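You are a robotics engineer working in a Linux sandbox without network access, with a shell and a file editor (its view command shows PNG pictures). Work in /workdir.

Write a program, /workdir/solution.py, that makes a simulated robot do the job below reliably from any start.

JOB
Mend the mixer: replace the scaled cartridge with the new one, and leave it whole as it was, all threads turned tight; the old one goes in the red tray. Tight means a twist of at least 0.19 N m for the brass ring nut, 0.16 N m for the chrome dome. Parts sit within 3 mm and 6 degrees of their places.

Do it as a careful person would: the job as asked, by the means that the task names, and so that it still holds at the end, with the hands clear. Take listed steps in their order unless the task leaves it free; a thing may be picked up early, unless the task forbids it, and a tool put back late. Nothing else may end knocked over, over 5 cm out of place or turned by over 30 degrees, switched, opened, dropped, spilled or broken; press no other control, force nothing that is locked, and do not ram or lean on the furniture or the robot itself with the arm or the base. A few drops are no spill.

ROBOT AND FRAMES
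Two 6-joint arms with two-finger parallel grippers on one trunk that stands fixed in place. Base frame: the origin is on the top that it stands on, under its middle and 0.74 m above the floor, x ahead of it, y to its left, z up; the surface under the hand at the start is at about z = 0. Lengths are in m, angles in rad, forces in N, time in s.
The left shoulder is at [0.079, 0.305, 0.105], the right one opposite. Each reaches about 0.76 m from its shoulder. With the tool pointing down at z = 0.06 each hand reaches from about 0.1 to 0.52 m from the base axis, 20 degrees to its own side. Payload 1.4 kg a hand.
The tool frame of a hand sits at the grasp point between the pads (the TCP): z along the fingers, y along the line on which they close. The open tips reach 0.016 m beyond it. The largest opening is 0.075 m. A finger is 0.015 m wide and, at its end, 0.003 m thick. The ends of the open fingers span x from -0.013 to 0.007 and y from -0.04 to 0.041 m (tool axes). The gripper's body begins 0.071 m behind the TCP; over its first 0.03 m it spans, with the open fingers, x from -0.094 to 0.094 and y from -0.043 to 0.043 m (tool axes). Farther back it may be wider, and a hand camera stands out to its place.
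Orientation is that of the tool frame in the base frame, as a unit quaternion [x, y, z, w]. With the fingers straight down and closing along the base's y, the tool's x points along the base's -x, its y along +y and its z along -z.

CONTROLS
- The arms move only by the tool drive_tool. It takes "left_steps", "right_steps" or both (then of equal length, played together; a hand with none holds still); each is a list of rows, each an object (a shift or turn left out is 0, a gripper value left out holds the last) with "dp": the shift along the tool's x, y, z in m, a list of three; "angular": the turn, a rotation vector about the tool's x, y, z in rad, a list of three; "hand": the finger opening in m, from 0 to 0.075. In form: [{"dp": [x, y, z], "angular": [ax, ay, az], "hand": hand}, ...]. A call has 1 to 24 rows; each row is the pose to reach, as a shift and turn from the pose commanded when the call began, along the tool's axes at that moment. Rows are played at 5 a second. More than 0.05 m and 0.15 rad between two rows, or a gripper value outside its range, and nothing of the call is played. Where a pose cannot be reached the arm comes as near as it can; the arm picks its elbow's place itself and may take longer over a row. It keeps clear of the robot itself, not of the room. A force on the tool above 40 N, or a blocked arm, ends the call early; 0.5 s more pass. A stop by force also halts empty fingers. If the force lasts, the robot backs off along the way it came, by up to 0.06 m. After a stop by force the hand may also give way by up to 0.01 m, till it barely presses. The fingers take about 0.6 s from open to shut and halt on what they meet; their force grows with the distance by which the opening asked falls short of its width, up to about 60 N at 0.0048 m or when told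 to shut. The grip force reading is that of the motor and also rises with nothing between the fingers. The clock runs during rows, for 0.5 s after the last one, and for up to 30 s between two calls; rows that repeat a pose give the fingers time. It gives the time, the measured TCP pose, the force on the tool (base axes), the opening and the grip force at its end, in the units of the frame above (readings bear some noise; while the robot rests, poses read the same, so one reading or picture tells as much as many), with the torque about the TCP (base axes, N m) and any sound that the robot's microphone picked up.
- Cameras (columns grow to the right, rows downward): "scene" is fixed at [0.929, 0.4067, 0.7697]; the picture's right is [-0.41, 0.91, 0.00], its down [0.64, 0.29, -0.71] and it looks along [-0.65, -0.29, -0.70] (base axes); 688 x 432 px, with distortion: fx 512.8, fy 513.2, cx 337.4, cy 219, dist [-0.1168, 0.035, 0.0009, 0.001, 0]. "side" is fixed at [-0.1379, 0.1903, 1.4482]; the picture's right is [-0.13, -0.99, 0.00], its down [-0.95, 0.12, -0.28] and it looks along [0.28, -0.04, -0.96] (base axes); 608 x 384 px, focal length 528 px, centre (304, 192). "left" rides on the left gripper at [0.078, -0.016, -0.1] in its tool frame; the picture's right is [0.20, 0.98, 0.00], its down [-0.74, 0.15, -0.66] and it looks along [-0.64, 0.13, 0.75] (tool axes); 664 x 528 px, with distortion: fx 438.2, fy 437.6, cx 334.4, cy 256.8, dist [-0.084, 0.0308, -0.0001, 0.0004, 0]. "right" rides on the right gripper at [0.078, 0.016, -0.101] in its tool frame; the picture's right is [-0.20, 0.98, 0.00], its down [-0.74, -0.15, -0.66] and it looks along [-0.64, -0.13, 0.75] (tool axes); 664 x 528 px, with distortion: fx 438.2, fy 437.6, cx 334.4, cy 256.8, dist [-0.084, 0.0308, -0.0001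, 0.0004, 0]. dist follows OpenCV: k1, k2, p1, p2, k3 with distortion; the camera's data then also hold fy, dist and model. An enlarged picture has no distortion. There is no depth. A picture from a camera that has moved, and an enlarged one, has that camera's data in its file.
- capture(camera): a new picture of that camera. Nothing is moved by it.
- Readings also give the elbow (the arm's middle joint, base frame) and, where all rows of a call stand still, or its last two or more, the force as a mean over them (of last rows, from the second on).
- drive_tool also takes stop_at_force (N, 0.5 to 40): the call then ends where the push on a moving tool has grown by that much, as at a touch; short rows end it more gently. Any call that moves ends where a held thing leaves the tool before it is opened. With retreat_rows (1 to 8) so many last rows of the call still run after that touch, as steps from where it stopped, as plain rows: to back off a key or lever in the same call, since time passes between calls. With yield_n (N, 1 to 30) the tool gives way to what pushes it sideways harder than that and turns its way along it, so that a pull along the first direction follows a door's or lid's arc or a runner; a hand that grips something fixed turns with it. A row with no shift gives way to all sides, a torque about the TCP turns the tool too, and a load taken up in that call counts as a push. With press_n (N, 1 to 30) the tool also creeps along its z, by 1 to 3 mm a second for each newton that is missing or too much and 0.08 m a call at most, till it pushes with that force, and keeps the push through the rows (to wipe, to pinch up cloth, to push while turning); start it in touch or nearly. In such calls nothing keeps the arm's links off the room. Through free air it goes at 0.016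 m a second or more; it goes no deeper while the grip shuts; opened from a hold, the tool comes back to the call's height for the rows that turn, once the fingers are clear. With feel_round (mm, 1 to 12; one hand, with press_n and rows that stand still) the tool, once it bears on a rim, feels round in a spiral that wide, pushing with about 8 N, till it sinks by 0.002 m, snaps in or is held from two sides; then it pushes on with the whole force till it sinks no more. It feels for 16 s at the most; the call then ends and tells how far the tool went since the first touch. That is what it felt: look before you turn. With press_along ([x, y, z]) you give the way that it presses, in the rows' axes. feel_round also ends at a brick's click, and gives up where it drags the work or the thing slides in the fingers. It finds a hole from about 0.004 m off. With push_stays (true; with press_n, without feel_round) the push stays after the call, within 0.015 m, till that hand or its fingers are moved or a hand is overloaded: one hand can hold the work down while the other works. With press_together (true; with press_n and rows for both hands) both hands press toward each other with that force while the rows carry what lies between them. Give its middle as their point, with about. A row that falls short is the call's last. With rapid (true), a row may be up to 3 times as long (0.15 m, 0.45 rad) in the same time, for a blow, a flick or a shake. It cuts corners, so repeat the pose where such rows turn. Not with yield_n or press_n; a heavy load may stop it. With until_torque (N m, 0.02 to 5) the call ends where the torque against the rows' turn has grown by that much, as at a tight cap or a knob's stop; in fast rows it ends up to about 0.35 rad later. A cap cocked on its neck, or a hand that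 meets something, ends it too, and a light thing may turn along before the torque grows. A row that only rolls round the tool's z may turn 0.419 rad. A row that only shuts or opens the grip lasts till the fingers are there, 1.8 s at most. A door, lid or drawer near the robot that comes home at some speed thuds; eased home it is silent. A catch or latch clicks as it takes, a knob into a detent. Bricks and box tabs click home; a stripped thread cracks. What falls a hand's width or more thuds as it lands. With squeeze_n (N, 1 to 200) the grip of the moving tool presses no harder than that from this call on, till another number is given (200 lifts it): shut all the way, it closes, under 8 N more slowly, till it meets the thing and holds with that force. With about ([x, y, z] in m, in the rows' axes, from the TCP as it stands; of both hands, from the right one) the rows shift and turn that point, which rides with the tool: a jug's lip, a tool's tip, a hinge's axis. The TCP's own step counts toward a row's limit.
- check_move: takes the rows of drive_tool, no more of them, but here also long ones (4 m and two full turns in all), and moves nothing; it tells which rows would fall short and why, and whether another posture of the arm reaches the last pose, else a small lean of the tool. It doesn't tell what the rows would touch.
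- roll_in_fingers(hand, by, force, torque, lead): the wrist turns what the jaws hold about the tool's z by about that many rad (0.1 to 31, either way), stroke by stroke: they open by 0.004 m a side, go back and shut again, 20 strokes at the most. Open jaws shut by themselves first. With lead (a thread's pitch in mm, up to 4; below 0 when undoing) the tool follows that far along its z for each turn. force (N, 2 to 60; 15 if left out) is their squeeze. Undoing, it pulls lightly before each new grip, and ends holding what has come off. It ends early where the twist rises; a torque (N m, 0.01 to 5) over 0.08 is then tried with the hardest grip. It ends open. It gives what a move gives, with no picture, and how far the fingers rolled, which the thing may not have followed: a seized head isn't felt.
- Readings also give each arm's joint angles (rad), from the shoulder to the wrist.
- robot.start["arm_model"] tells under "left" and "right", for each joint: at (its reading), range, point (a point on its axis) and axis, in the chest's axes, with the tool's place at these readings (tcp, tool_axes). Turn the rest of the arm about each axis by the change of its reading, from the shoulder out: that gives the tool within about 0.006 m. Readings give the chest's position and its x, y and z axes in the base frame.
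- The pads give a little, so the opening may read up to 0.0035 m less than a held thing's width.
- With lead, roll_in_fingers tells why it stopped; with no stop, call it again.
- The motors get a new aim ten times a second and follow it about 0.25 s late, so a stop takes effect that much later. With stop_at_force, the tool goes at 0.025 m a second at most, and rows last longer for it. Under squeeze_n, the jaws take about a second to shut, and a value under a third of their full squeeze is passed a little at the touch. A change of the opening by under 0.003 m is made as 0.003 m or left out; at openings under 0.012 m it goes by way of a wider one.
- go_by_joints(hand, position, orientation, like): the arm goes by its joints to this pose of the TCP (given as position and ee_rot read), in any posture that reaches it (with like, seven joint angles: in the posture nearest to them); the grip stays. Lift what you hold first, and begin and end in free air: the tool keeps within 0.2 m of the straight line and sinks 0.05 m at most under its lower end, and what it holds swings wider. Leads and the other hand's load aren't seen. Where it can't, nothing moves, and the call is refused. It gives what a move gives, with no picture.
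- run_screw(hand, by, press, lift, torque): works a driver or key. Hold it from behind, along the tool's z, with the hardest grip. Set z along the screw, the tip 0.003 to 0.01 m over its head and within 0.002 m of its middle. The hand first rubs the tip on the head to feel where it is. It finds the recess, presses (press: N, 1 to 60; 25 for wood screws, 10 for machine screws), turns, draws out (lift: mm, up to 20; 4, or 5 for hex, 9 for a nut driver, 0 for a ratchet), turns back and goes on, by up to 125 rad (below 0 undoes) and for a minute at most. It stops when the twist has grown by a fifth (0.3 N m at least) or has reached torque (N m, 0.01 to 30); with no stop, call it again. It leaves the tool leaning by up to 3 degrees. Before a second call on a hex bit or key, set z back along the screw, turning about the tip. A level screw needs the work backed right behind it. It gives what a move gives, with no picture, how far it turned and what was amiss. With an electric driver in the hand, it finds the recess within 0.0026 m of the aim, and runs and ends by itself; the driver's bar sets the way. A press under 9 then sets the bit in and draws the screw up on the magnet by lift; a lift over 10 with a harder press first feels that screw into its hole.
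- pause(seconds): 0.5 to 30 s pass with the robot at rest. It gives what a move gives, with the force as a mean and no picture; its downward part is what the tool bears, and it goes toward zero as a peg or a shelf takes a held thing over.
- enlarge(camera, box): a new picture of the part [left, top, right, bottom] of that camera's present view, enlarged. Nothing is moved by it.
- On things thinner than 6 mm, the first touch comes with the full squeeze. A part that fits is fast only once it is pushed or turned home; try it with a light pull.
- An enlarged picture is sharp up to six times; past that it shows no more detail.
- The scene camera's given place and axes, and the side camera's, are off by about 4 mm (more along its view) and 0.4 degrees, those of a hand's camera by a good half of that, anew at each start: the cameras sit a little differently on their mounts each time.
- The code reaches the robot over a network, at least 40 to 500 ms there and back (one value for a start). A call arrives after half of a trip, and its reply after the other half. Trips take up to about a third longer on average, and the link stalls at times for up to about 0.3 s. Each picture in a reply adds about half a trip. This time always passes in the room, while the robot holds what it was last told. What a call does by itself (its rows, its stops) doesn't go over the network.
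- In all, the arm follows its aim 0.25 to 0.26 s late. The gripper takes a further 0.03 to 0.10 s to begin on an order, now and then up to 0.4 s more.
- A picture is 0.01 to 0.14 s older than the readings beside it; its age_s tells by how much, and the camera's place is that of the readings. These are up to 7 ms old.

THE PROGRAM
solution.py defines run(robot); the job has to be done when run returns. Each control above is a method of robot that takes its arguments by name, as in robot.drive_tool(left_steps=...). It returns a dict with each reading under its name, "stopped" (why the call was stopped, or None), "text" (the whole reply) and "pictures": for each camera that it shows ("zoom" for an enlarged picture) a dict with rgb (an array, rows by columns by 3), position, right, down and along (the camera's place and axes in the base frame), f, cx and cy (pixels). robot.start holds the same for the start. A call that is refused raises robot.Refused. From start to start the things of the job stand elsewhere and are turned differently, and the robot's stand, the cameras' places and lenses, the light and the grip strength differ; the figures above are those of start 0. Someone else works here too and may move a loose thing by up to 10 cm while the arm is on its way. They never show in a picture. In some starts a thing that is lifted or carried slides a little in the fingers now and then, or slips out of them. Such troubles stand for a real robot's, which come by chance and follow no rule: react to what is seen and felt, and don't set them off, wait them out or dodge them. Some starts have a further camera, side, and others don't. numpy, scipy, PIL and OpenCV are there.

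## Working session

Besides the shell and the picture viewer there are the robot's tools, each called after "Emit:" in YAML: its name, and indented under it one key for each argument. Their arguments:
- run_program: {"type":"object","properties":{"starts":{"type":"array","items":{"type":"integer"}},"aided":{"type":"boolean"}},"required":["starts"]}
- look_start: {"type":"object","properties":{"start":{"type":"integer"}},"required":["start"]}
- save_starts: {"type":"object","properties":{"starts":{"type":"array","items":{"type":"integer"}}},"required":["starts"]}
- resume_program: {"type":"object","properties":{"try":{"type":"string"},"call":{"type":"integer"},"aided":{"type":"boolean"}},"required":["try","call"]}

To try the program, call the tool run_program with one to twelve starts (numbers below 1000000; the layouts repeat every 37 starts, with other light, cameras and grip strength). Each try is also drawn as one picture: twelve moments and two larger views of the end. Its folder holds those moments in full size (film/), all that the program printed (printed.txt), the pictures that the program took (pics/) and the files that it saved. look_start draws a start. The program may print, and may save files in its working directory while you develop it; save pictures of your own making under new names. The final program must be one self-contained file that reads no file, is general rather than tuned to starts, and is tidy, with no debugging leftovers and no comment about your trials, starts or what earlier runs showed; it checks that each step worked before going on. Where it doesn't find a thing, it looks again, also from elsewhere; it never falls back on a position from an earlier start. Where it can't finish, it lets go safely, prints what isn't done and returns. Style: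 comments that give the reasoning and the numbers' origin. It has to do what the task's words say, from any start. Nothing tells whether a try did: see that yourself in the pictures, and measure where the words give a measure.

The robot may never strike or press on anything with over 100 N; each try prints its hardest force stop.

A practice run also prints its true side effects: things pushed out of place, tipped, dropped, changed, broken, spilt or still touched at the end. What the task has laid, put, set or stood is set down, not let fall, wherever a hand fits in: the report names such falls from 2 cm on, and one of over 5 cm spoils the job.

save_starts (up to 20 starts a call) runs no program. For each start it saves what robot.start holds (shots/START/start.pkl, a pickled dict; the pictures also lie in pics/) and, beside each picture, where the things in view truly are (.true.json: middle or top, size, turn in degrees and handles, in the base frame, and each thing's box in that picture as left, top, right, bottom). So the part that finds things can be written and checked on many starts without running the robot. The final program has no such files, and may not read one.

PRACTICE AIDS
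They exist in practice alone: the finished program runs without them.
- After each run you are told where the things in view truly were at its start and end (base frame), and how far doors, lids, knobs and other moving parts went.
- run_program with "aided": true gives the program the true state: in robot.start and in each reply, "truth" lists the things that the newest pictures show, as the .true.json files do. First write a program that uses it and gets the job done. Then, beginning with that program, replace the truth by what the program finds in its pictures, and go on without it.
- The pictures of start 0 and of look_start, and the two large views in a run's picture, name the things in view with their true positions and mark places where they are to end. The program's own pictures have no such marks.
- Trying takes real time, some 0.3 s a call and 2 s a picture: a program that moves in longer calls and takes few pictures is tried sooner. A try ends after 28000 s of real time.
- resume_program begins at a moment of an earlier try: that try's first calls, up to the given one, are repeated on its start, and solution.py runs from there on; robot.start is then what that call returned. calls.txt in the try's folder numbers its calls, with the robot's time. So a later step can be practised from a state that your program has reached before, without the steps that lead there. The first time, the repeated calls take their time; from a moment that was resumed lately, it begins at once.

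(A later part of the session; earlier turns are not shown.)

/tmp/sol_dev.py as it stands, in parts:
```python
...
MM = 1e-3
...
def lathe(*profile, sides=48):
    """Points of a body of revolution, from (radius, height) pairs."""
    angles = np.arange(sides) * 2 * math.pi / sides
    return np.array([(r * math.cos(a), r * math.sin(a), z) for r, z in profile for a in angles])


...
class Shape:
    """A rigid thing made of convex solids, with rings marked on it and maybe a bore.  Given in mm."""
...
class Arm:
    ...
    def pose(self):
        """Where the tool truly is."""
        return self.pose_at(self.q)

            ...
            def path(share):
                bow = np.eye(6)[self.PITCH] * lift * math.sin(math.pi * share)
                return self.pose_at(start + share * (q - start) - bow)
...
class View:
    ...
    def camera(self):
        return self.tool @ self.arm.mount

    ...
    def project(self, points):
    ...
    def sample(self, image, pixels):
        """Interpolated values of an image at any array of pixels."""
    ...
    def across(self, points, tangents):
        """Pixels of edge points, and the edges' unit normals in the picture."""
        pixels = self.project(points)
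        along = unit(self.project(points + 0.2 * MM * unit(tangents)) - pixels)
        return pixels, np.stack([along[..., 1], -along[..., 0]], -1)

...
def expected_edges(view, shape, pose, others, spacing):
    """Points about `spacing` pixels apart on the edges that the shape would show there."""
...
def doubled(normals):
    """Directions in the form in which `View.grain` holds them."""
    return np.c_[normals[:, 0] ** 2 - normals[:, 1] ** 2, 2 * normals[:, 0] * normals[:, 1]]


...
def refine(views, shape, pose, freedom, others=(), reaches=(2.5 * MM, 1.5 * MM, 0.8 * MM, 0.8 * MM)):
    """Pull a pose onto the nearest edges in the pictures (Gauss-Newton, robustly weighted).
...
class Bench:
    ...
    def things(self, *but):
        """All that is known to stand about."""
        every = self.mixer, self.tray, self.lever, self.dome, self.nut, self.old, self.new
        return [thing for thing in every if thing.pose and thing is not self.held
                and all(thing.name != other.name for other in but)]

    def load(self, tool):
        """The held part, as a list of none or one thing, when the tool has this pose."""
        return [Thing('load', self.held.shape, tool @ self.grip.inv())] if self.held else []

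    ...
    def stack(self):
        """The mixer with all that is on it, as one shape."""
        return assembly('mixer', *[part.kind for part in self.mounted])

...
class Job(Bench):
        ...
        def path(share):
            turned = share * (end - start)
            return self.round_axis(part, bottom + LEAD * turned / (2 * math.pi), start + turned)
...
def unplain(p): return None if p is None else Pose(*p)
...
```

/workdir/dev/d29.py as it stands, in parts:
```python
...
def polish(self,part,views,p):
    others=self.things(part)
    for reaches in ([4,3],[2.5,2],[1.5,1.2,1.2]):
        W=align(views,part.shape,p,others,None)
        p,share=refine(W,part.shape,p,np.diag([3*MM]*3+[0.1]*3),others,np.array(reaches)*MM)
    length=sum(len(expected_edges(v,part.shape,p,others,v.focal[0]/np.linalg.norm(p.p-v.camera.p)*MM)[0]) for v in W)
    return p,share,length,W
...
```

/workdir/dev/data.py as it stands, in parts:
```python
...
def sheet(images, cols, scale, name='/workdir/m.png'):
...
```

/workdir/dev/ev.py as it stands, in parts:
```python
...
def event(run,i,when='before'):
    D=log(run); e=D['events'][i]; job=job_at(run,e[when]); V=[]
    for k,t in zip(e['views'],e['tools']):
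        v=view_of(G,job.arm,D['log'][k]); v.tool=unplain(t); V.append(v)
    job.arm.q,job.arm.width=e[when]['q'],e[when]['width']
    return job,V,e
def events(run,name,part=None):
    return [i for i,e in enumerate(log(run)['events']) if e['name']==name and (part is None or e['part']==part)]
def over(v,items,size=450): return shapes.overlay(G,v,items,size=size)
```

```bash
cd /workdir && sed -n 400,700p src/p6_job.py; cat dev_tail.py; cat build.py
```

```text
        """Turn the hand about the mixer's axis, following the thread; returns the yaw reached."""
        def path(share):
            turned = share * (end - start)
            return self.round_axis(part, bottom + LEAD * turned / (2 * math.pi), start + turned)
        self.arm.follow(path, (0.04, 0.135), **options)
        return self.hand_yaw()

    def hand_yaw(self):
        x = self.arm.pose.R[:, 0]
        return wrap(math.atan2(-x[1], -x[0]) - self.arm.bearing(self.mixer.pose.p))

    def regrip(self, part, bottom, yaw):
        """Open the fingers and swing them back round the part."""
        arm = self.arm
        if arm.width < part.width + 10 * MM:
            arm.fingers(part.width + 16 * MM)
        start = self.hand_yaw()
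        arm.arrived(arm.follow(lambda share: self.round_axis(part, bottom, start + share * (yaw - start)),
                               (0.04, 0.38), rest=2, rapid=True))
        if arm.pose.offset(self.round_axis(part, bottom, yaw))[0] > 1.5 * MM:
            arm.settle(self.round_axis(part, bottom, yaw), 1.5 * MM)

    def comes_free(self):
        """Pull lightly: 6 mm of pull moves a free part that far, one still on its thread 1 mm."""
        arm = self.arm
        before, start = arm.pose.p[2], arm.goal
        arm.push(start.raised(6 * MM))
        if arm.pose.p[2] - before > 3 * MM:
            return True
        arm.push(start, rest=1)
        return False

    def unscrew(self, part):
        arm, seat = self.arm, SEATS[part.kind] * MM
        arm.move(self.round_axis(part, seat + 0.03, self.hand_yaw()))
        arm.move(self.round_axis(part, seat, self.hand_yaw()), step=0.01)
        turned = 0.0
        while turned < TURNS[part.kind] + 3:
            bottom = min(seat + turned * LEAD, RESTS[part.kind] * MM)
            self.regrip(part, bottom, -STROKE)
            self.close_on(part, part.width, 40 if turned else 200)
            reached = self.stroke(part, bottom + 0.5 * MM, -STROKE, STROKE)
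            turned += max(reached + STROKE, 0.5) / (2 * math.pi)
            part.pose = self.mixer.pose.raised(RESTS[part.kind] * MM)
            grip = part.pose.inv() @ arm.pose
            if turned > TURNS[part.kind] and self.comes_free():
                arm.fingers(0)
                return self.take(part, grip)
        raise Mishap(f'the {part.name} does not come off its thread')

    def twist(self, part, bottom):
        """Turn on in small steps with the hardest grip; returns the most twist that was felt.

        The wrist's own friction is in the reading, so it is first read with open fingers.
        """
        arm, yaw, most = self.arm, 0.5, 0.0
        self.regrip(part, bottom, yaw + 0.3)
        self.stroke(part, bottom, yaw + 0.3, yaw, rest=2)
        idle = arm.torque[2]
        self.close_on(part, part.width)
        for _ in range(28):
            yaw -= 0.025
            arm.push(self.round_axis(part, bottom - 0.5 * MM, yaw), rest=1)
            most = max(most, arm.torque[2] - idle)
            if most > TIGHT[part.kind] + 0.17:
                break
        arm.ease()
        return most

    def screw_on(self, part):
        """Run a part that rests on its thread's start down, and tighten it."""
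        arm, seat, turned = self.arm, SEATS[part.kind] * MM, 0.0
        arm.move(self.round_axis(part, RESTS[part.kind] * MM, self.hand_yaw()), step=0.005)
        while turned < TURNS[part.kind] + 3:
            bottom = max(RESTS[part.kind] * MM - turned * LEAD, seat)
            self.regrip(part, bottom, STROKE)
            self.close_on(part, part.width, 40)
            reached = self.stroke(part, bottom - 1 * MM, STROKE, -STROKE, until_torque=0.22)
            turned += max(STROKE - reached, 0.5) / (2 * math.pi)
            if arm.stopped and self.twist(part, bottom) > TIGHT[part.kind] + 0.08:
                if turned < TURNS[part.kind] - 0.75:
                    raise Mishap(f'the {part.name} is tight before it is home')
                return arm.fingers(part.width + 16 * MM)
        raise Mishap(f'the {part.name} does not get tight')

    # ------------------------------------------------------------------------ taking apart

    def look_at_mixer(self, tool):
        """Measure the mixer from a pose near this one; find it anew if someone has moved it."""
        for _ in range(3):
            target = self.mixer.pose
            self.travel(self.vantage(tool))
            view = self.look_at_held() if self.held else self.arm.look()
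            if self.measure_mixer(view):
                return view
            self.rise()
            self.find_mixer(self.look_over(self.mixer.pose.p, 0.18, 4))
            tool = self.mixer.pose @ target.inv() @ tool
        raise GiveUp('the mixer is not to be seen clearly')

    def vantage(self, tool):
        """A pose above and a little beside this one, from which the most of the mixer's top shows."""
        view = View(self.arm.robot.start['pictures'][self.arm.side], self.arm)
        top = assembly(self.mounted[-1].kind) if self.mounted else Shape(lathe((23, 110), (23, 118)))
        pose = self.mounted[-1].pose if self.mounted else self.mixer.pose

        def shown(candidate):
            view.tool = candidate
            return len(expected_edges(view, top, pose, self.load(candidate), 3)[0])
        shifts = [reach * heading(yaw) for reach in (0.015, 0.035) for yaw in CIRCLE[::3]]
        return max((self.aloft(tool.shifted(shift)) for shift in shifts), key=shown)

    def pull_off(self, part, grip):
        """Grip a push-fitted part and draw it straight up."""
        arm = self.arm
        tool = part.pose @ grip
        arm.move(tool.raised(0.03))
        arm.settle(tool, 1 * MM)
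        self.close_on(part, part.width)
        self.take(part, part.pose.inv() @ arm.pose)
        arm.arrived(arm.push(arm.goal.raised(self.entry(part, self.grip).p[2] - arm.goal.p[2]), 4 * MM))

    def take_off(self, part):
        """Get a part off the mixer and into the hand."""
        arm = self.arm
        tool = self.best_hold(part)
        if tool is None:
            raise GiveUp('the mixer stands where the hand cannot work on it')
        grip = part.pose.inv() @ tool
        self.rise()
        arm.fingers(part.opening(grip))
        self.look_at_mixer(tool)
        arm.move(self.aloft(part.pose @ grip))
        if part.round:
            self.unscrew(part)
            arm.move(arm.pose.raised(self.entry(part, self.grip).p[2] - arm.pose.p[2]), step=0.008)
        else:
            self.pull_off(part, grip)
        self.still_holding()

    def discard(self):
        """Set the held cartridge down in the middle of the tray."""
        part, moved = self.held, True
        for seed in range(4):
            poses = self.turns_at(self.tray.pose.p + TRAY_FLOOR * UP)
            pose = best_of(poses, lambda pose: self.access(pose @ self.grip, part))
            if pose is None:
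                raise GiveUp('the tray is out of reach')
            self.travel((pose @ self.grip).raised(HOVER))
            if self.tray_stayed(self.look_at_held()) or not moved:
                return self.set_down(pose)
            self.rise()
            before = self.tray.pose.p
            self.find_tray(self.look_over(before, 0.16, 3, seed))
            moved = gap(before, self.tray.pose.p) > 10 * MM
        raise GiveUp('the tray is never where it was seen')

    def remove(self, part):
        if part in self.mounted:
            self.take_off(part)
        else:
            self.pick_up(part)
        if part is self.old:
            self.discard()
        else:
            self.park()

    # ------------------------------------------------------------------------ putting together

    def slide_on(self, part):
        """Lower the held part onto the mixer, as far as it goes with a light push."""
        arm = self.arm
        self.look_at_mixer(self.entry(part, self.grip))
        seat = self.home(part, self.grip)
        arm.move(self.entry(part, self.grip).raised(4 * MM), step=0.015)
        arm.settle(self.entry(part, self.grip), 1 * MM)
        deep = 97.0 if part.kind == 'cartridge' else RESTS[part.kind]
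        for x, y, yaw in [(0, 0, 0), (2, 0, 0), (-2, 0, 0), (0, 2, 0), (0, -2, 0), (0, 0, 0.06), (0, 0, -0.06)]:
            tool = seat.turned(yaw * UP).shifted([x * MM, y * MM, 0]) @ self.grip
            arm.settle(tool.raised((CATCHES[part.kind] + 4 - SEATS[part.kind]) * MM))
            short = arm.press(arm.goal.raised((deep - CATCHES[part.kind] - 6) * MM), 6 * MM)
            self.still_holding()
            if short < 7.5 * MM:
                return
            arm.ease()
        raise Mishap(f'the {part.name} does not go on')

    def thumb_down(self):
        """Press on the lever's cap with the shut finger tips, till it snaps home."""
        arm = self.arm
        arm.move(arm.pose.raised(35 * MM), step=0.015)
        arm.fingers(0)
        cap = self.seat(self.lever)(27.5 * MM * UP)
        tool = arm.leaned(pointing_down(cap + 0.025 * UP, self.arm.bearing(cap), 0.3))
        tool = tool.shifted(cap - tool([3 * MM, 0, TIP]))
        arm.settle(tool.raised(5 * MM))
        arm.press(arm.goal.raised(-22 * MM), 14 * MM, 2 * MM)
        arm.ease()

    def press_home(self, part):
        """Press a push fit 13 mm past its seat: 35 N at most, and the arm is 9 mm short if it is home."""
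        arm = self.arm
        home = self.home(part, self.grip) @ self.grip
        short = arm.press(arm.goal.raised(home.p[2] - arm.goal.p[2] - 13 * MM), 12 * MM, 2 * MM)
        self.still_holding()
        if part is self.new and short > 12 * MM:
            raise Mishap(f'the {part.name} does not go home')

    def fit(self, part):
        arm = self.arm
        if part in self.mounted:
            self.take_off(part)
        self.fetch(part)
        self.slide_on(part)
        if not part.round and 'snap' not in arm.heard:
            self.press_home(part)
        self.let_go()
        self.mount(part)
        if part.round:
            self.screw_on(part)
        if part is self.lever and 'snap' not in arm.heard:
            self.thumb_down()
        arm.move(arm.pose.raised(0.03), step=0.01)
        if part is self.lever:
            self.look_at_mixer(arm.pose)

    # ------------------------------------------------------------------------ the whole job

    def recover(self):
        """After a mishap, get the hand empty and clear, so that the next try starts afresh."""
        arm, part = self.arm, self.held
        arm.ease()
        if self.holding():
            if self.is_on_top(arm.pose.p):
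                arm.push(arm.pose.raised(max(0.0, self.entry(part, self.grip).p[2] - arm.pose.p[2])), 4 * MM)
            if part is self.new:
                part.keyed = False
            self.park()
        elif part:
            part.pose, self.held, self.lost = arm.pose @ self.grip.inv(), None, part
            arm.move(arm.pose.raised(0.03), step=0.01)
        else:
            arm.fingers(min(OPEN, arm.width + 20 * MM))
        self.rise()

    def persist(self, step, part):
        for attempt in range(6):
            try:
                if attempt:
                    self.recover()
                return step(part)
            except Mishap as mishap:
                print(f'Trying again: {mishap}.')
        raise GiveUp(f'the {part.name} gave trouble time and again')

    def mend(self):
        arm = self.arm
        if self.board is None:
            arm.move(arm.pose.raised(15 * MM))
            arm.move(arm.pose.raised(0.25 - arm.pose.p[2]))
            self.survey()
        steps = [(self.remove, part) for part in (self.lever, self.dome, self.nut, self.old)]
        steps += [(self.fit, part) for part in (self.new, self.nut, self.dome, self.lever)]
        for step, part in steps[len(self.done):]:
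            self.persist(step, part)
            self.done.append(part.name)


def run(robot):
    Job(Arm(robot, 'left')).mend()


# ======== development harness
import sys, pickle, time, base64, zlib, traceback
np.set_printoptions(precision=1, suppress=True, linewidth=220)
VIEWS, EVENTS, CHECKS, NOTES, JOB = [], [], {}, [], None
NAMES = dict(lever='tap lever', dome='chrome dome', nut='nut', old='scaled', new='new cartridge', mixer='basin mixer', tray='red tray')
def say(*a):
    NOTES.append(f'[{P.n:3d}] ' + ' '.join(str(x) for x in a))
class Proxy:
    def __init__(s, robot):
        s.robot, s.start, s.Refused, s.n, s.truth, s.last, s.was = robot, robot.start, robot.Refused, 0, {}, None, None
    def __getattr__(s, name):
        def call(**kw):
            r = getattr(s.robot, name)(**kw); s.n += 1; s.last = r
            s.now = {}
            for t in r.get('truth') or []:
                for k, v in NAMES.items():
                    if v in t['name'] and 'leaflet' not in t['name'] and 'centre' in t:
                        o = s.truth.get(k); s.truth[k] = s.now[k] = t; d = o and np.array(t['centre']) - o['centre']
                        if o and JOB and np.linalg.norm(d) > 0.012 and getattr(JOB, k) is not JOB.held and getattr(JOB, k) not in JOB.mounted and k != s.was: say('  MOVED', k, d * 1e3, tell(k), 'hand', JOB.arm.pose.p * 1e3)
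            s.was = JOB and key_of(JOB, JOB.held)
            odd = [l for l in r.get('text', '').split('\n') if l.startswith(('heard', 'stop', 'left hand')) and not l.startswith('stops so')]
            if odd or r.get('stopped'): say('   !', *[o[:110] for o in odd or [r.get('stopped')]])
            return r
        return call
def plain(p): return None if p is None else (p.p.copy(), p.R.copy())
def unplain(p): return None if p is None else Pose(*p)
KEYS = 'lever dome nut old new mixer tray'.split()
def key_of(job, t): return next((k for k in KEYS if getattr(job, k) is t), None)
def state(job):
    a = job.arm
    return dict(errors=a.errors.copy(), mount=plain(a.mount), given=plain(a.given_mount), white=a.white, aim=plain(a.aim), poses={k: plain(getattr(job, k).pose) for k in KEYS},
                mounted=[key_of(job, t) for t in job.mounted], held=key_of(job, job.held), lost=job.lost and key_of(job, job.lost), grip=plain(job.grip), board=plain(job.board.pose) if job.board else None,
                keyed={k: getattr(job, k).keyed for k in KEYS[:5]}, held_width=getattr(job, 'held_width', 0), done=list(job.done), q=a.q, width=a.width)
def restore(job, S):
    a = job.arm
    a.errors, a.mount, a.given_mount, a.white, a.aim = S['errors'].copy(), unplain(S['mount']), unplain(S['given']), S['white'], unplain(S['aim'])
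    for k in KEYS: getattr(job, k).pose = unplain(S['poses'][k])
    for k, v in S['keyed'].items(): getattr(job, k).keyed = v
    job.mounted = [getattr(job, k) for k in S['mounted']]; job.held = S['held'] and getattr(job, S['held']); job.grip = unplain(S['grip']); job.lost = S.get('lost') and getattr(job, S['lost'])
    job.board = S['board'] and Landmark(BOARD_SIZE, BOARD_TOP, True, unplain(S['board'])); job.held_width = S['held_width']; job.done = list(S['done'])
    a.q, a.width = S['q'], S['width']
def true_axis(k, T=None):
    t = (T or P.truth).get(k)
    if not t: return None
    c = np.array(t['centre']); c[2] = t['foot_top_z'][0]
    if k in ('lever', 'mixer'): c = c - (0.036 if k == 'lever' else 0.018) * heading(math.radians(t['yaw']))
    return c, t['yaw'], t['tilt']
def tell(k):
    a, m = true_axis(k), true_axis('mixer')
    if not a or not m: return '-'
    return f"true {k}{'' if k in P.now else '(old)'} d={(a[0] - m[0] * [1, 1, 0]) * 1e3} yaw={wrap(a[1] - m[1], 360):.0f} tilt={a[2]}"
def mine(job, k, pose=None):
    t = getattr(job, k); pose = pose or (job.arm.pose @ job.grip.inv() if t is job.held else t.pose)
    if pose is None or job.mixer.pose is None: return '-'
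    m = true_axis('mixer'); rot = turn((math.radians(m[1]) - job.mixer.pose.yaw) * UP) if m else np.eye(3)
    return f"mine d={rot @ (pose.p - job.mixer.pose.p * [1, 1, 0]) * 1e3} yaw={math.degrees(wrap(pose.yaw - job.mixer.pose.yaw)):.0f} tilt={math.degrees(pose.tilt):.0f}"
SHARES = []
def hook(cls, name, before=None, after=None):
    old = getattr(cls, name)
    def new(self, *a, **kw):
        token = before(self, *a, **kw) if before else None
        r = old(self, *a, **kw)
        if after: after(self, r, token, *a, **kw)
        return r
    setattr(cls, name, new)
def install():
    global refine
    old_refine = refine
    def logged_refine(*a, **kw):
        r = old_refine(*a, **kw); SHARES.append(round(float(r[1]), 2)); return r
    refine = logged_refine
    def after_look(arm, view, *a, **kw):
        pic = next(iter(P.last['pictures'].values())); pic = {k: v for k, v in pic.items() if k != 'rgb'}
        pic['png'] = cv2.imencode('.png', np.ascontiguousarray(view.rgb))[1].tobytes()
        view.index = len(VIEWS); VIEWS.append(dict(pic=pic, q=arm.q, width=arm.width, truth=P.last.get('truth'), call=P.n, tag=''))
    hook(Arm, 'look', after=after_look)
    def logger(name):
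        def before(job, *a, **kw):
            SHARES.clear(); return state(job), time.process_time()
        def after(job, r, token, *a, **kw):
            views = [v for x in a for v in (x if isinstance(x, list) else [x]) if isinstance(v, View)]
            k = next((key_of(job, x) for x in a if isinstance(x, Thing)), None) or (key_of(job, job.held) if name == 'measure_held' else None)
            EVENTS.append(dict(name=name, part=k, before=token[0], after=state(job), views=[v.index for v in views], tools=[plain(v.tool) for v in views], result=[(s, plain(p)) for s, p in r] if isinstance(r, list) else r, truth=dict(P.now), call=P.n,
                               args=[x for x in a if isinstance(x, (float, str, np.ndarray))]))
            if name == 'measure_mixer':
                d = job.mixer.pose.p - token[0]['poses']['mixer'][0]; more = f'moved {d * 1e3} z={job.mixer.pose.p[2] * 1e3:.1f}'
            elif name.startswith('search'):
                more = ' ; '.join(f'{s:.2f} {mine(job, k, p)}' for s, p in r[:2]) + ' | ' + tell(k); r = len(r); SHARES.clear()
            else: more = f'{mine(job, k)} | {tell(k)}' if k else ''
            say(f'  e{len(EVENTS) - 1} {name}', k or '', f'v{views[-1].index}' if views else '', np.round(r, 2) if isinstance(r, float) else r, SHARES, more)
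        return before, after
    for name in LOGGED: hook(Job, name, *logger(name))
    def before_press(arm, goal, *a, **kw):
        k = key_of(JOB, JOB.held)
        return f'{mine(JOB, k)} | {tell(k)}' if k else ''
    def after_press(arm, r, token, *a, **kw):
        k = key_of(JOB, JOB.held)
        say(f'  press from {token} -> short {r * 1e3:.1f} lag {(arm.pose.p[2] - arm.goal.p[2]) * 1e3:.1f} F={arm.force[2]} w={arm.width * 1e3:.1f}', tell(k) if k else '')
    hook(Arm, 'press', before_press, after_press)
    hook(Job, 'close_on', after=lambda job, r, t, part, *a: say(f'  closed w={job.arm.width * 1e3:.1f}', tell(key_of(job, part))))
    hook(Job, 'twist', after=lambda job, r, t, part, *a: say(f'  twist {r:.2f}', tell(key_of(job, part))))
    hook(Job, 'pick', lambda job, part, tool: say('  pick', key_of(job, part), 'pad', (part.pose.inv() @ tool)(PAD) * 1e3, 'z', (part.pose.inv() @ tool).R[:, 2] * 10, f'access {job.access(tool, part):.2f}'))
    hook(Job, 'read_key', after=lambda job, r, t, part: say('  key', r, mine(job, 'new'), tell('new')))
    hook(Job, 'comes_free', after=lambda job, r, t: say('  free', r))
    def before_step(job, step, part):
        if len(job.done) >= STOP: raise GiveUp('stop')
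        CHECKS[f'{step.__name__}_{key_of(job, part)}'] = (P.n, state(job)); say('==', step.__name__, part.name, f't={P.last.get("t") if P.last else 0} cpu={time.process_time():.0f}')
    hook(Job, 'persist', before_step)
    hook(Job, 'recover', lambda job: say('  RECOVER', LAST[-1], f'w={job.arm.width * 1e3:.1f} z={job.arm.pose.p[2] * 1e3:.0f}', tell(key_of(job, job.held))))
    Mishap.__init__ = lambda e, text: LAST.append(text)
    global flank
    old_flank = flank
    def flank(*a):
        r = old_flank(*a); say(f'  flank {r:.1f}'); return r
    rng = np.random.default_rng(int(abs(P.start['left_position'][0] * 1e4 + P.start['left_position'][1] * 1e7)))
    plan = DROPS(rng); say('drops', plan)
    def after_arrived(arm, r, token, *a):
        job = JOB
        if not job or not job.held or not job.holding(): return
        k = key_of(job, job.held); key = ('fit_' if len(job.done) > 3 else 'remove_') + k
        if plan.get(key) == 0 and arm.pose.p[2] > job.taken_at + 0.02:
            del plan[key]; say('  DROP', key, mine(job, k))
            arm.take(P.drive_tool(left_steps=[{'hand': arm.width + 0.005}] * 3 + [{'hand': 0.0}] * 4)); arm.aim = arm.read
            raise Mishap('injected drop')
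    def before_play(arm, joints, **kw):
        job = JOB
        if not job or not job.held or not job.holding() or sys._getframe(3).f_code.co_name != 'swing': return
        k = key_of(job, job.held); key = ('fit_' if len(job.done) > 3 else 'remove_') + k
        if plan.get(key) and len(joints) > 4:
            n = int(plan.pop(key) * (min(len(joints), 20) - 3)); say('  DROP', key, n, len(joints))
            rows = [arm.row(arm.kin.forward(q)[0]) for q in joints[:n + 4]]; rows[n]['hand'] = arm.width + 0.005
            arm.take(P.drive_tool(left_steps=rows + [dict(rows[-1], hand=0.0)] * 4)); arm.aim = arm.read
            raise Mishap('injected drop')
    hook(Arm, 'play', before_play)
    hook(Arm, 'arrived', after=after_arrived)
    hook(Job, 'take', after=lambda job, *a: setattr(job, 'taken_at', job.arm.pose.p[2]))
    old_init = Job.__init__
    def init(job, *a):
        global JOB
        old_init(job, *a); JOB = job
        if CHECK: restore(job, pickle.loads(zlib.decompress(base64.b64decode(CHECK))))
    Job.__init__ = init
LOGGED = ['measure', 'measure_held', 'measure_mixer', 'search', 'search_top', 'is_clear', 'tray_stayed']
LAST = []
STOP = 99
DROPS = lambda rng: {}
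CHECK = None
real_run = run
def run(robot):
    global P
    P = Proxy(robot); P.now = {}; install(); t0 = time.time()
    try:
        real_run(P)
    except BaseException as e:
        say('EXC', traceback.format_exc()[-1500:]); print('EXC', repr(e), NOTES[-2][:150] if len(NOTES) > 1 else '')
    finally:
        S = dict(robot.start); S['pictures'] = {k: v for k, v in S['pictures'].items() if k == 'left'}
        pickle.dump(dict(start=S, log=VIEWS, events=EVENTS, checks=CHECKS), open('log.pkl', 'wb'))
        open('notes.txt', 'w').write('\n'.join(NOTES) + '\n')
        print(f'calls {P.n} views {len(VIEWS)} real {time.time() - t0:.0f} cpu {time.process_time():.0f}')
"""build.py [final | RUN CHECKNAME]"""
import os, sys, glob, pickle, base64, zlib
src = ''.join(open(f).read() for f in sorted(glob.glob('/workdir/src/p*.py')))
if sys.argv[1:] != ['final']:
    tail = open('/workdir/dev_tail.py').read()
    if os.environ.get('DROPS'): tail = tail.replace('DROPS = lambda rng: {}', 'DROPS = lambda rng: ' + os.environ['DROPS'])
    if os.environ.get('STOP'): tail = tail.replace('STOP = 99', 'STOP = ' + os.environ['STOP'])
    if len(sys.argv) > 2:
        D = pickle.load(open(f'/workdir/runs/{sys.argv[1]}/log.pkl', 'rb')); n, S = D['checks'][sys.argv[2]]
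        tail = tail.replace('CHECK = None', 'CHECK = ' + repr(base64.b64encode(zlib.compress(pickle.dumps(S))).decode())); print('resume at call', n)
    src += tail
compile(src, 'solution.py', 'exec'); open('/workdir/solution.py', 'w').write(src)
```

```bash
cd /workdir/dev && cat ev.py ed.py; for f in d27 d28 d29 d30; do echo "#### $f"; cat $f.py; done; cat toss_tail.py; ls ../runs | tail -30
```

```text
"""replay logged events offline"""
from data import *
import shapes
G={'__name__':'sol'}
src=''.join(open(f).read() for f in sorted(glob.glob('/workdir/src/p*.py')))+open('/workdir/dev_tail.py').read()
open('/tmp/sol_dev.py','w').write(src); exec(compile(src,'/tmp/sol_dev.py','exec'),G)
globals().update({k:v for k,v in G.items() if k not in('__name__','load','run')})
np.set_printoptions(precision=2, suppress=True, linewidth=200)
_C={}
def log(run):
    if run not in _C:
        if len(_C)>3: _C.clear()
        _C[run]=load(run)
    return _C[run]
def job_at(run,S):
    D=log(run); job=Job(Arm(Stub(D['start']),'left')); restore(job,S); return job
def event(run,i,when='before'):
    D=log(run); e=D['events'][i]; job=job_at(run,e[when]); V=[]
    for k,t in zip(e['views'],e['tools']):
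        v=view_of(G,job.arm,D['log'][k]); v.tool=unplain(t); V.append(v)
    job.arm.q,job.arm.width=e[when]['q'],e[when]['width']
    return job,V,e
def events(run,name,part=None):
    return [i for i,e in enumerate(log(run)['events']) if e['name']==name and (part is None or e['part']==part)]
def over(v,items,size=450): return shapes.overlay(G,v,items,size=size)
def sub(s, old, new):
    assert s.count(old) == 1, (s.count(old), old)
    return s.replace(old, new)
def between(s, a, b, new):
    assert s.count(a) == 1, (s.count(a), a)
    i = s.index(a); j = s.index(b, i) if b else len(s); return s[:i] + new + s[j:]
class F:
    def __init__(s, name):
        import glob; s.path = glob.glob(f'/workdir/src/{name}*.py')[0] if not name.endswith('.py') else '/workdir/' + name
    def __enter__(s): s.t = open(s.path).read(); return s
    def sub(s, a, b): s.t = sub(s.t, a, b)
    def between(s, a, b, c): s.t = between(s.t, a, b, c)
    def __exit__(s, e, *a):
        if e is None: open(s.path, 'w').write(s.t)
#### d27
from ev import *
import os
RUNS=sorted(os.path.basename(p) for p in glob.glob('/workdir/runs/037_*'))
tiles=[]
def places(self,part,views,first,middle,reach):
    plan=Plan(views,middle,reach,20*MM)
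    plan.seen=np.array([self.shown(v,plan.cells,part) for v in views])
    now=plan.busy(0); before=Plan(first,middle,reach,20*MM).busy(0)
    return plan,now,before
for r in RUNS:
    for i in events(r,'toss'):
        job,V,e=event(r,i); part=getattr(job,e['part']); D=log(r)
        if job.is_on_top(e['centre']): continue
        first=[view_of(G,job.arm,x) for x in D['log'][:e['nsurvey']]]
        plan,now,before=places(job,part,V[:e['nover']],first,e['near'],0.24)
        B=plan.blobs(now-1.5*before-0.1)
        print(r[-3:],e['part'],'dist',round(gap(e['near'],e['centre'])*1e3),[(round(float(w),1),round(gap(p,e['centre'])*1e3)) for w,p in B[:5]])
        if len(tiles)<15:
            im=np.dstack([now,before,before*0]).reshape(*plan.shape,3); im=np.clip(im*500,0,255).astype(np.uint8); im[~plan.seen.any(0).reshape(plan.shape)]=(0,0,90)
            c=((e['centre']-plan.cells[0])/plan.CELL).astype(int); cv2.circle(im,(int(c[1]),int(c[0])),12,(255,255,255),1); tiles.append(im)
sheet(tiles,5,2)
#### d28
from ev import *
import os,time,sys
RUNS=sorted(os.path.basename(p) for p in glob.glob('/workdir/runs/037_*'))
def support(self,part,pose):
    pts=pose(part.shape.probes)
    return min((pts[:,2]-self.level(pts)).min(), self.room_for(part,pose))
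def recognise(self,part,views,place,K=8):
    lever=part is self.lever
    c=part.centre+[0.02*lever,0,0]
    poses=[Pose(place-R@c,R) for R in part.attitudes()]
    found=sweep(views,part.shape,poses,place,0.045 if lever else 0.024)
    others=self.things(part); kept=[]; out=[]
    for s,p in found:
        if len(kept)>=K: break
        if abs(support(self,part,p))>9*MM: continue
        if any(np.linalg.norm(p(part.shape.corners[:,2].max()*np.array([UP,0*UP]))-k(part.shape.corners[:,2].max()*np.array([UP,0*UP])),axis=1).max()<6*MM and (not lever or p.offset(k)[1]<0.4) for k in kept): continue
        kept.append(p)
        fit=refine(views,part.shape,p,np.diag([4*MM]*3+[0.15]*3),others,np.array([5,4,3,2,2])*MM)[0]
        shares=[refine([v],part.shape,fit,np.diag([1.5*MM]*3+[0.03]*3),others,np.array([2.5,1.5,1.2])*MM)[1] for v in views]
        out.append((np.mean(shares),s,support(self,part,fit),fit,shares))
    return sorted(out,key=lambda e:-e[0])
if __name__=='__main__':
  tiles=[]
  for r in RUNS:
    for i in events(r,'toss'):
        if log(r)['events'][i]['part'] not in sys.argv[1:]: continue
        job,V,e=event(r,i); part=getattr(job,e['part']); V=V[e['nover']:]; t0=time.time()
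        if not V: print(r,'noviews'); continue
        out=recognise(job,part,V,e['place']); T=e['truth'][e['part']]['tilt']
        print(r[-3:],e['part'],'true',T,f'{time.time()-t0:.0f}s |',' ; '.join(f"{a:.2f} ({s:.2f}) t{np.degrees(f.tilt):.0f} d{np.linalg.norm(f(part.centre+[0.036*(e['part']=='lever'),0,0])-e['centre'])*1e3:.0f} s{sup*1e3:.0f}" for a,s,sup,f,_ in out[:4]),flush=True)
        if out: tiles+=[over(v,[(part.shape,out[0][3],job.things(part))],200) for v in V[:2]]
  sheet(tiles,8,1)
#### d29
from ev import *
import os,time,sys,copy
from d28 import support
RUNS=sorted(os.path.basename(p) for p in glob.glob('/workdir/runs/037_*'))
def align(views,shape,pose,others,middle):
    out=[]
    for v in views:
        shifts=level_shifts(4*MM,1*MM)@v.camera.R.T
        own=scan([v],shape,[pose],shifts,1.2*MM,others)[0][1]
        w=copy.copy(v); w.tool=v.tool.shifted(pose.p-own.p); out.append(w)
    return out
def polish(self,part,views,p):
    others=self.things(part)
    for reaches in ([4,3],[2.5,2],[1.5,1.2,1.2]):
        W=align(views,part.shape,p,others,None)
        p,share=refine(W,part.shape,p,np.diag([3*MM]*3+[0.1]*3),others,np.array(reaches)*MM)
    length=sum(len(expected_edges(v,part.shape,p,others,v.focal[0]/np.linalg.norm(p.p-v.camera.p)*MM)[0]) for v in W)
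    return p,share,length,W
def candidates(self,part,views,place,K=8):
    lever=part is self.lever
    c=part.centre+[0.02*lever,0,0]
    poses=[Pose(place-R@c,R) for R in part.attitudes()]
    found=sweep(views,part.shape,poses,place,0.045 if lever else 0.024)
    kept=[]
    for s,p in found:
        if len(kept)>=K: break
        if any(gap(p(c),k(c))<12*MM and (p.offset(k)[1]<0.5 if lever else p.R[:,2]@k.R[:,2]>0.92) for _,k in kept): continue
        if abs(support(self,part,p))>10*MM: continue
        kept.append((s,p))
    return kept
if __name__=='__main__':
  tiles=[]
  try: C=pickle.load(open('/tmp/cands.pkl','rb'))
  except Exception: C={}
  for r in RUNS:
    for i in events(r,'toss'):
        if log(r)['events'][i]['part'] not in sys.argv[1:]: continue
        job,V,e=event(r,i); part=getattr(job,e['part']); V=V[e['nover']:]; t0=time.time()
        if (r,i) not in C: C[r,i]=[(s,plain(p)) for s,p in candidates(job,part,V,e['place'])]
        out=[]
        for s,p in C[r,i]:
            f,share,length,W=polish(job,part,V,unplain(p)); out.append((share,s,length,support(job,part,f),f,W))
        out.sort(key=lambda e:-e[0]); T=e['truth'][e['part']]['tilt']
        print(r[-3:],e['part'],'true',T,f'{time.time()-t0:.0f}s |',' ; '.join(f"{a:.2f} ({s:.2f} L{L}) t{np.degrees(f.tilt):.0f} d{np.linalg.norm(f(part.centre+[0.036*(e['part']=='lever'),0,0])-e['centre'])*1e3:.0f} s{sup*1e3:.0f}" for a,s,L,sup,f,_ in out[:3]),flush=True)
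        if out: tiles+=[over(v,[(part.shape,out[0][4],job.things(part))],200) for v in out[0][5][:2]]
  pickle.dump(C,open('/tmp/cands.pkl','wb'))
  sheet(tiles,8,1)
#### d30
from d29 import *
C=pickle.load(open('/tmp/cands.pkl','rb')); tiles=[]
for r,k in [('138','nut'),('131','dome'),('136','dome'),('136','lever')]:
    r='037_start'+r; i=events(r,'toss',k)[0]; job,V,e=event(r,i); part=getattr(job,k); V=V[e['nover']:]
    out=sorted((polish(job,part,V,unplain(p)) for s,p in C[r,i]),key=lambda e:-e[1])
    for f,share,L,W in out[:2]:
        for v in W:
            p,sh=refine([v],part.shape,f,np.diag([1.5*MM]*3+[0.04]*3),job.things(part),np.array([2,1.5,1.2,1.2])*MM)
            im=over(v,[(part.shape,p,job.things(part))],300); cv2.putText(im,f"{sh:.2f} t{np.degrees(p.tilt):.0f}",(5,18),0,0.6,(255,255,0),2); tiles.append(im)
sheet(tiles,6,1)

def to_mine(job, c):
    m = true_axis('mixer'); rot = turn((job.mixer.pose.yaw - math.radians(m[1])) * UP)
    return job.mixer.pose.p * [1, 1, 0] + rot @ (np.array(c) - m[0] * [1, 1, 0])
def toss_mend(job):
    arm = job.arm
    rng = np.random.default_rng(int(abs(P.start['left_position'][0] * 1e4 + P.start['left_position'][1] * 1e7)))
    arm.move(arm.pose.raised(15 * MM)); arm.move(arm.pose.raised(0.25 - arm.pose.p[2])); job.survey()
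    nsurvey = len(VIEWS); job.new.keyed = True
    for part in (job.lever, job.dome, job.nut, job.old, job.new):
        k = key_of(job, part)
        try:
            job.take_off(part) if part in job.mounted else job.pick_up(part)
            mode = rng.uniform()
            if part is job.lever and mode < 0.6:
                arm.move(arm.pose.raised(rng.uniform(0.0, 0.015))); arm.fingers(0, 1); arm.fingers(0, 1); say('  limp', tell(k), arm.width)
            elif part is not job.lever and part is not job.new and mode < 0.2:
                arm.move(arm.pose.shifted([rng.uniform(-.012, .012), rng.uniform(-.012, .012), 0.005]))
            else:
                job.rise()
                for _ in range(200):
                    b = arm.bearing(job.mixer.pose.p) + rng.choice([-1, -1, 1]) * rng.uniform(0.3, 0.7); r = rng.uniform(0.24, 0.33)
                    tool = pointing_down(job.foot + r * heading(b) + rng.uniform(0.13, 0.2) * UP, b, rng.uniform(0.5, 1.5))
                    tool = tool.turned(rng.uniform(-1.8, 1.8) * tool.R[:, 2] * (k == 'lever' or rng.uniform() < 0.7))
                    if job.leeway(tool, 0.075, job.things()) > 0.3 and job.lowest(tool) > 0.06 and job.board.covers(tool.p[None], -0.03)[0]: break
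                q = arm.joints_for(job.aloft(tool)); arm.swing(q); arm.move(tool)
            arm.fingers(min(OPEN, arm.width + 0.012))
        except (Mishap, GiveUp) as e:
            say('  mishap', LAST[-1:], e)
            if not job.held: continue
        near = arm.pose.p; part.pose = None; job.held = None; job.lost = part
        try:
            arm.move(arm.pose.raised(0.03)); job.rise(); arm.fingers(OPEN)
            over = job.look_over(near, 0.2, 4)
            P.capture(camera='scene')
            t = P.truth[k]; c = to_mine(job, t['centre']); say('== tossed', k, tell(k), t['centre'])
            if c[2] < -0.05: continue
            place = c + rng.uniform(-0.008, 0.008, 3)
            close = job.look_round(place, 0.085 if k == 'lever' else 0.055)
            EVENTS.append(dict(name='toss', part=k, before=state(job), after=state(job), views=[v.index for v in over + close], tools=[plain(v.tool) for v in over + close], nover=len(over), nsurvey=nsurvey,
                               truth=dict(P.truth), near=near, centre=c, place=place, call=P.n))
            if k in ('lever', 'old') and job.is_on_top(c): break
        except Mishap as e:
            say('  mishap2', LAST[-1:]); break
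Job.mend = toss_mend
035_start110
035_start111
035_start112
035_start113
035_start114
035_start115
036_start116
036_start117
036_start118
036_start119
036_start120
036_start121
036_start122
036_start123
036_start124
036_start125
036_start126
036_start144
037_start127
037_start128
037_start129
037_start130
037_start131
037_start132
037_start133
037_start134
037_start135
037_start136
037_start138
037_start139
```

```bash
cd /workdir/dev && cat data.py shapes.py | head -120; cat > d31.py <<'E'
from ev import *
import os
RUNS=sorted(os.path.basename(p) for p in glob.glob('/workdir/runs/037_*'))
tiles=[]
for r in RUNS:
    for i in events(r,'toss','dome'):
        job,V,e=event(r,i); V=V[e['nover']:]
        print(r,e['truth']['dome']['tilt'],len(V))
        for v in V[:3]:
            c=v.project(e['centre'][None])[0]; per=v.focal[0]/np.linalg.norm(e['centre']-v.camera.p); h=0.034*per
            M=np.array([[110/h,0,110-c[0]*110/h],[0,110/h,110-c[1]*110/h]])
            im=cv2.warpAffine(v.rgb,M,(220,220),flags=cv2.INTER_AREA); cv2.putText(im,f"{r[-3:]} {e['truth']['dome']['tilt']}",(3,14),0,0.45,(255,255,0),1); tiles.append(im)
sheet(tiles,6,1)
E
python d31.py
```

```text
"""offline access to logged views"""
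import pickle, sys, os, numpy as np, cv2, glob
np.set_printoptions(precision=3, suppress=True, linewidth=200)
def build(*names):
    G = {'__name__': 'sol'}
    for n in names:
        p = f'/workdir/src/{n}.py'
        exec(compile(open(p).read(), p, 'exec'), G)
    return G
class Stub:
    class Refused(Exception): pass
    def __init__(s, start): s.start = start
def load(run):
    D = pickle.load(open(f'/workdir/runs/{run}/log.pkl', 'rb'))
    for e in D['log']:
        e['pic']['rgb'] = cv2.imdecode(np.frombuffer(e['pic'].pop('png'), np.uint8), 1)
    return D
def view_of(G, arm, e):
    arm.q, arm.width = e['q'], e['width']
    return G['View'](e['pic'], arm)
def sheet(images, cols, scale, name='/workdir/m.png'):
    ims = [cv2.resize(np.ascontiguousarray(i), None, fx=scale, fy=scale, interpolation=cv2.INTER_AREA if scale < 1 else cv2.INTER_LINEAR) for i in images]
    h = max(i.shape[0] for i in ims); w = max(i.shape[1] for i in ims)
    out = np.zeros((h * -(-len(ims) // cols), w * cols, 3), np.uint8)
    for k, i in enumerate(ims):
        if i.ndim == 2: i = np.dstack([i] * 3)
        out[h * (k // cols):h * (k // cols) + i.shape[0], w * (k % cols):w * (k % cols) + i.shape[1]] = i
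    cv2.imwrite(name, out[..., ::-1])
import numpy as np
def make(G):
    Shape,lathe,box=G['Shape'],G['lathe'],G['box']
    def cartridge(rb=17.5,c0=1.2,zs=35.5,rn=12,zn=54.5,rt=10.8,zt=57,h=4.4,ze=73,kw=2,kr=19.5,k0=4,k1=35):
        return Shape(lathe((rb-c0,0),(rb,c0),(rb,zs)),lathe((rn,zs),(rn,zn),(rt,zt)),box((-h,h),(-h,h),(zt,ze)),box((-kw,kw),(16.5,kr),(k0,k1)))
    def lever(r0=20.5,z0=2,r1=21.5,z1=24,r2=22.5,z3=26,r3=12,z4=27,wa=11,wb=12.5,ta=26,tb=32,ba=17,bb=27,L=95,dy=3.2,dx=-1,dr=2,zd=27.2):
        return Shape(lathe((r0,0),(r1,z0),(r2,z1),(r3,z3),(3,z4)),np.r_[box((15,),(-wa,wa),(ba,ta)),box((L,),(-wb,wb),(bb,tb))],rings=[lathe((dr,zd),sides=16)+[dx,s*dy,0] for s in (-1,1)])
    def dome(r=23,z1=12,r2=19,z2=15,rh=14,z3=16.5):
        return Shape(lathe((r,0),(r,z1),(r2,z2),(rh,z3)),rings=[lathe((rh,z3))])
    def nut(rf=19.5,zf=6,r=17.9,z=18,rh=12.5):
        return Shape(lathe((rf,0),(rf,zf)),lathe((r,zf),(r,z)),rings=[lathe((rh,z))])
    def mixer(r=23,z=118,ri=20,sw=16,sl=116,sa0=48,sa1=70,sb0=72,sb1=85,rf=27,zf=27):
        return Shape(lathe((r,zf),(r,z)),lathe((rf,22.7),(rf,zf)),np.r_[box((15,),(-sw,sw),(sa0,sa1)),box((sl,),(-sw,sw),(sb0,sb1))],box((-80,80),(-60,60),(10,22.7)),rings=[lathe((ri,z))])
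    return dict(cartridge=cartridge,lever=lever,dome=dome,nut=nut,mixer=mixer)
def overlay(G,v,items,zoom=None,size=400):
    import cv2
    P=[v.project(G['expected_edges'](v,sh,pose,oth,2.5)[0]) for sh,pose,oth in items]
    allp=np.concatenate(P)
    if len(allp)<5: return np.zeros((size,size,3),np.uint8)
    lo,hi=allp.min(0),allp.max(0); c=(lo+hi)/2; k=size/((hi-lo).max()*1.15+10)
    M=np.array([[k,0,size/2-k*c[0]],[0,k,size/2-k*c[1]]])
    im=cv2.warpAffine(np.clip((v.rgb/v.arm.white/255)**0.8*255,0,255).astype(np.uint8),M,(size,size),flags=cv2.INTER_CUBIC)
    for p in P:
        for u in p[::1 if k>2 else 2]@M[:,:2].T+M[:,2]: cv2.circle(im,(int(u[0]*16),int(u[1]*16)),12,(255,0,255),-1,cv2.LINE_AA,4)
    return im
037_start129 180 3
037_start131 180 3
037_start132 180 3
037_start133 180 3
037_start136 34 3
037_start138 0 3
037_start139 180 3
```

View /workdir/m.png

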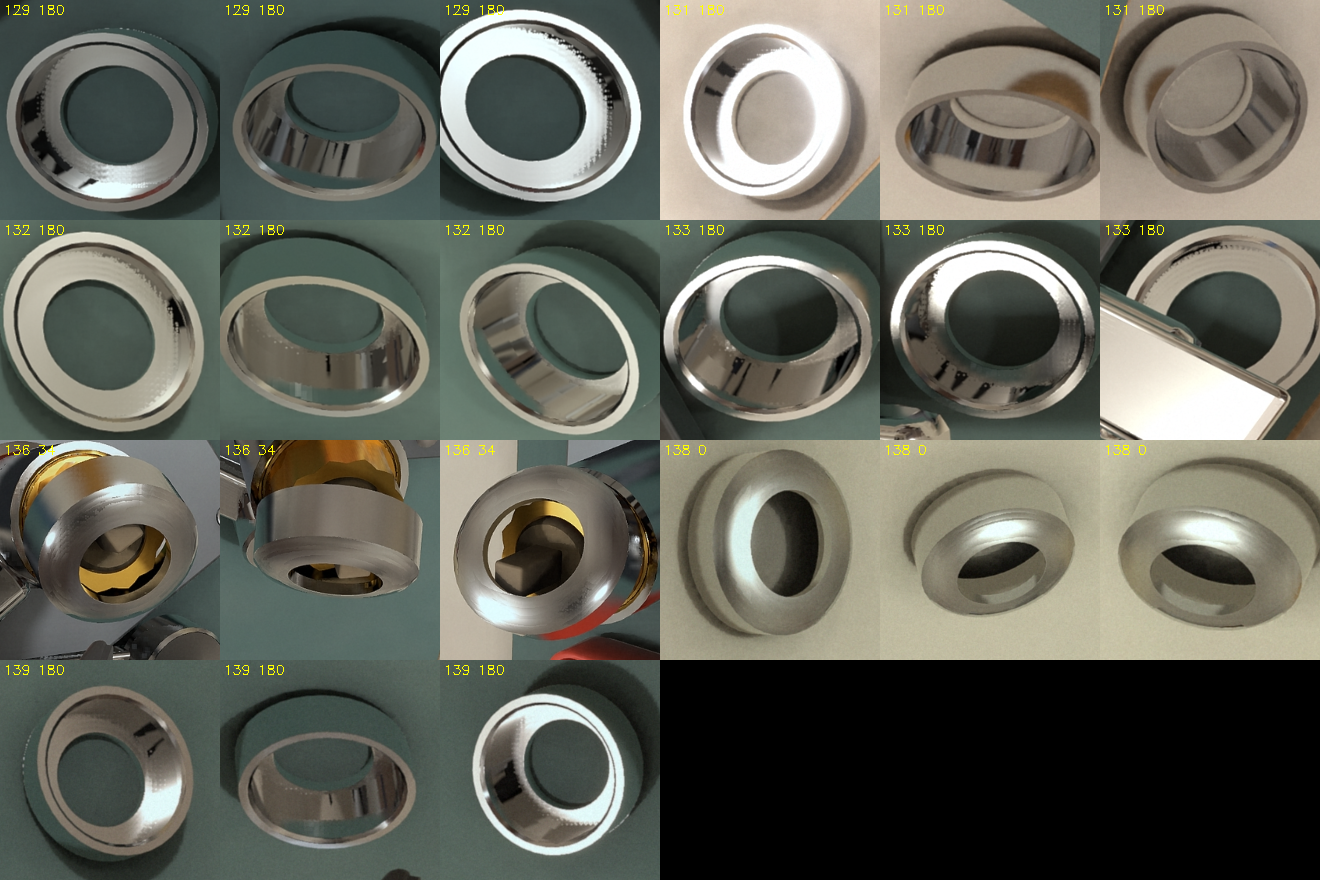

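```bash
cd /workdir/dev && cat > d32.py <<'E'
from d29 import *
C=pickle.load(open('/tmp/cands.pkl','rb'))
def fine(v,shape,pose,others,tol=0.5*MM):
    per=v.focal[0]/np.linalg.norm(pose.p-v.camera.p)
    pts,tan=expected_edges(v,shape,pose,others,max(3,0.8*MM*per))
    if not len(pts): return 0,0
    px,n=v.across(pts,tan)
    offs=np.linspace(-1,1,5)*tol*per; al=np.stack([-n[:,1],n[:,0]],-1)
    g=v.sample(v.grain,px[:,None,None]+offs[:,None,None]*n[:,None,None]+np.array([-2,0,2])[:,None]*al[:,None,None]).mean(2)
    a=np.einsum('nok,nk->no',g,doubled(n)).max(1)
    return a.sum(),len(a)
def dome(r=23,z1=12.5,r2=19,z2=15.2,rh=13.8,z3=16.5,ri=20.5,zi=11,zh=15):
    return Shape(lathe((r,0),(r,z1),(r2,z2),(rh,z3)),rings=[lathe((ri,0)),lathe((rh,z3))],bore=lathe((ri,-1),(ri,zi),(rh,z3+0.1)))
if __name__=='__main__':
  cases=[]
  for r in RUNS:
    for i in events(r,'toss','dome'):
        job,V,e=event(r,i); part=job.dome; V=V[e['nover']:]; T=e['truth']['dome']['tilt']
        c=[unplain(p) for s,p in C[r,i] if abs(np.degrees(unplain(p).tilt)-T)<16]
        f,share,L,W=polish(job,part,V,c[0])
        for v in W: cases.append((v,refine([v],part.shape,f,np.diag([1.5*MM]*3+[0.04]*3),job.things(part),np.array([2,1.5,1.2,1.2])*MM)[0],job.things(part),3 if T<90 else 1))
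  def score(P,upd=False):
    sh=dome(**P); tot=0
    for k,(v,p,o,w) in enumerate(cases):
        q=refine([v],sh,p,np.diag([1.5*MM]*3+[0.04]*3),o,np.array([1,0.7])*MM)[0]; a,n=fine(v,sh,q,o,0.25*MM); tot+=w*a/(n+20)
        if upd: cases[k]=(v,q,o,w)
    return tot/sum(c[3] for c in cases)
  P=dict(z1=12.5,r2=19,z2=15.2,rh=13.8,z3=16.5,ri=20.8); best=score(P,True); print(best)
  for step in (0.5,0.5,0.25):
    for k in P:
        for d in (step,-step):
            Q=dict(P); Q[k]+=d; s=score(Q)
            if s>best+0.001: P=Q; best=score(P,True); break
    print(P,round(best,3),flush=True)
  sheet([over(v,[(dome(**P),p,o)],220) for v,p,o,w in cases],6,1)
E
time python d32.py
```

```text
0.7090539240958198
{'z1': 13.0, 'r2': 19.5, 'z2': 15.7, 'rh': 13.3, 'z3': 16.5, 'ri': 20.8} 0.743
{'z1': 12.5, 'r2': 19.0, 'z2': 15.2, 'rh': 13.3, 'z3': 16.5, 'ri': 20.8} 0.752
{'z1': 12.25, 'r2': 19.0, 'z2': 15.2, 'rh': 13.3, 'z3': 16.5, 'ri': 20.8} 0.756
real	0m20.950s
user	0m20.857s
sys	0m0.340s
```

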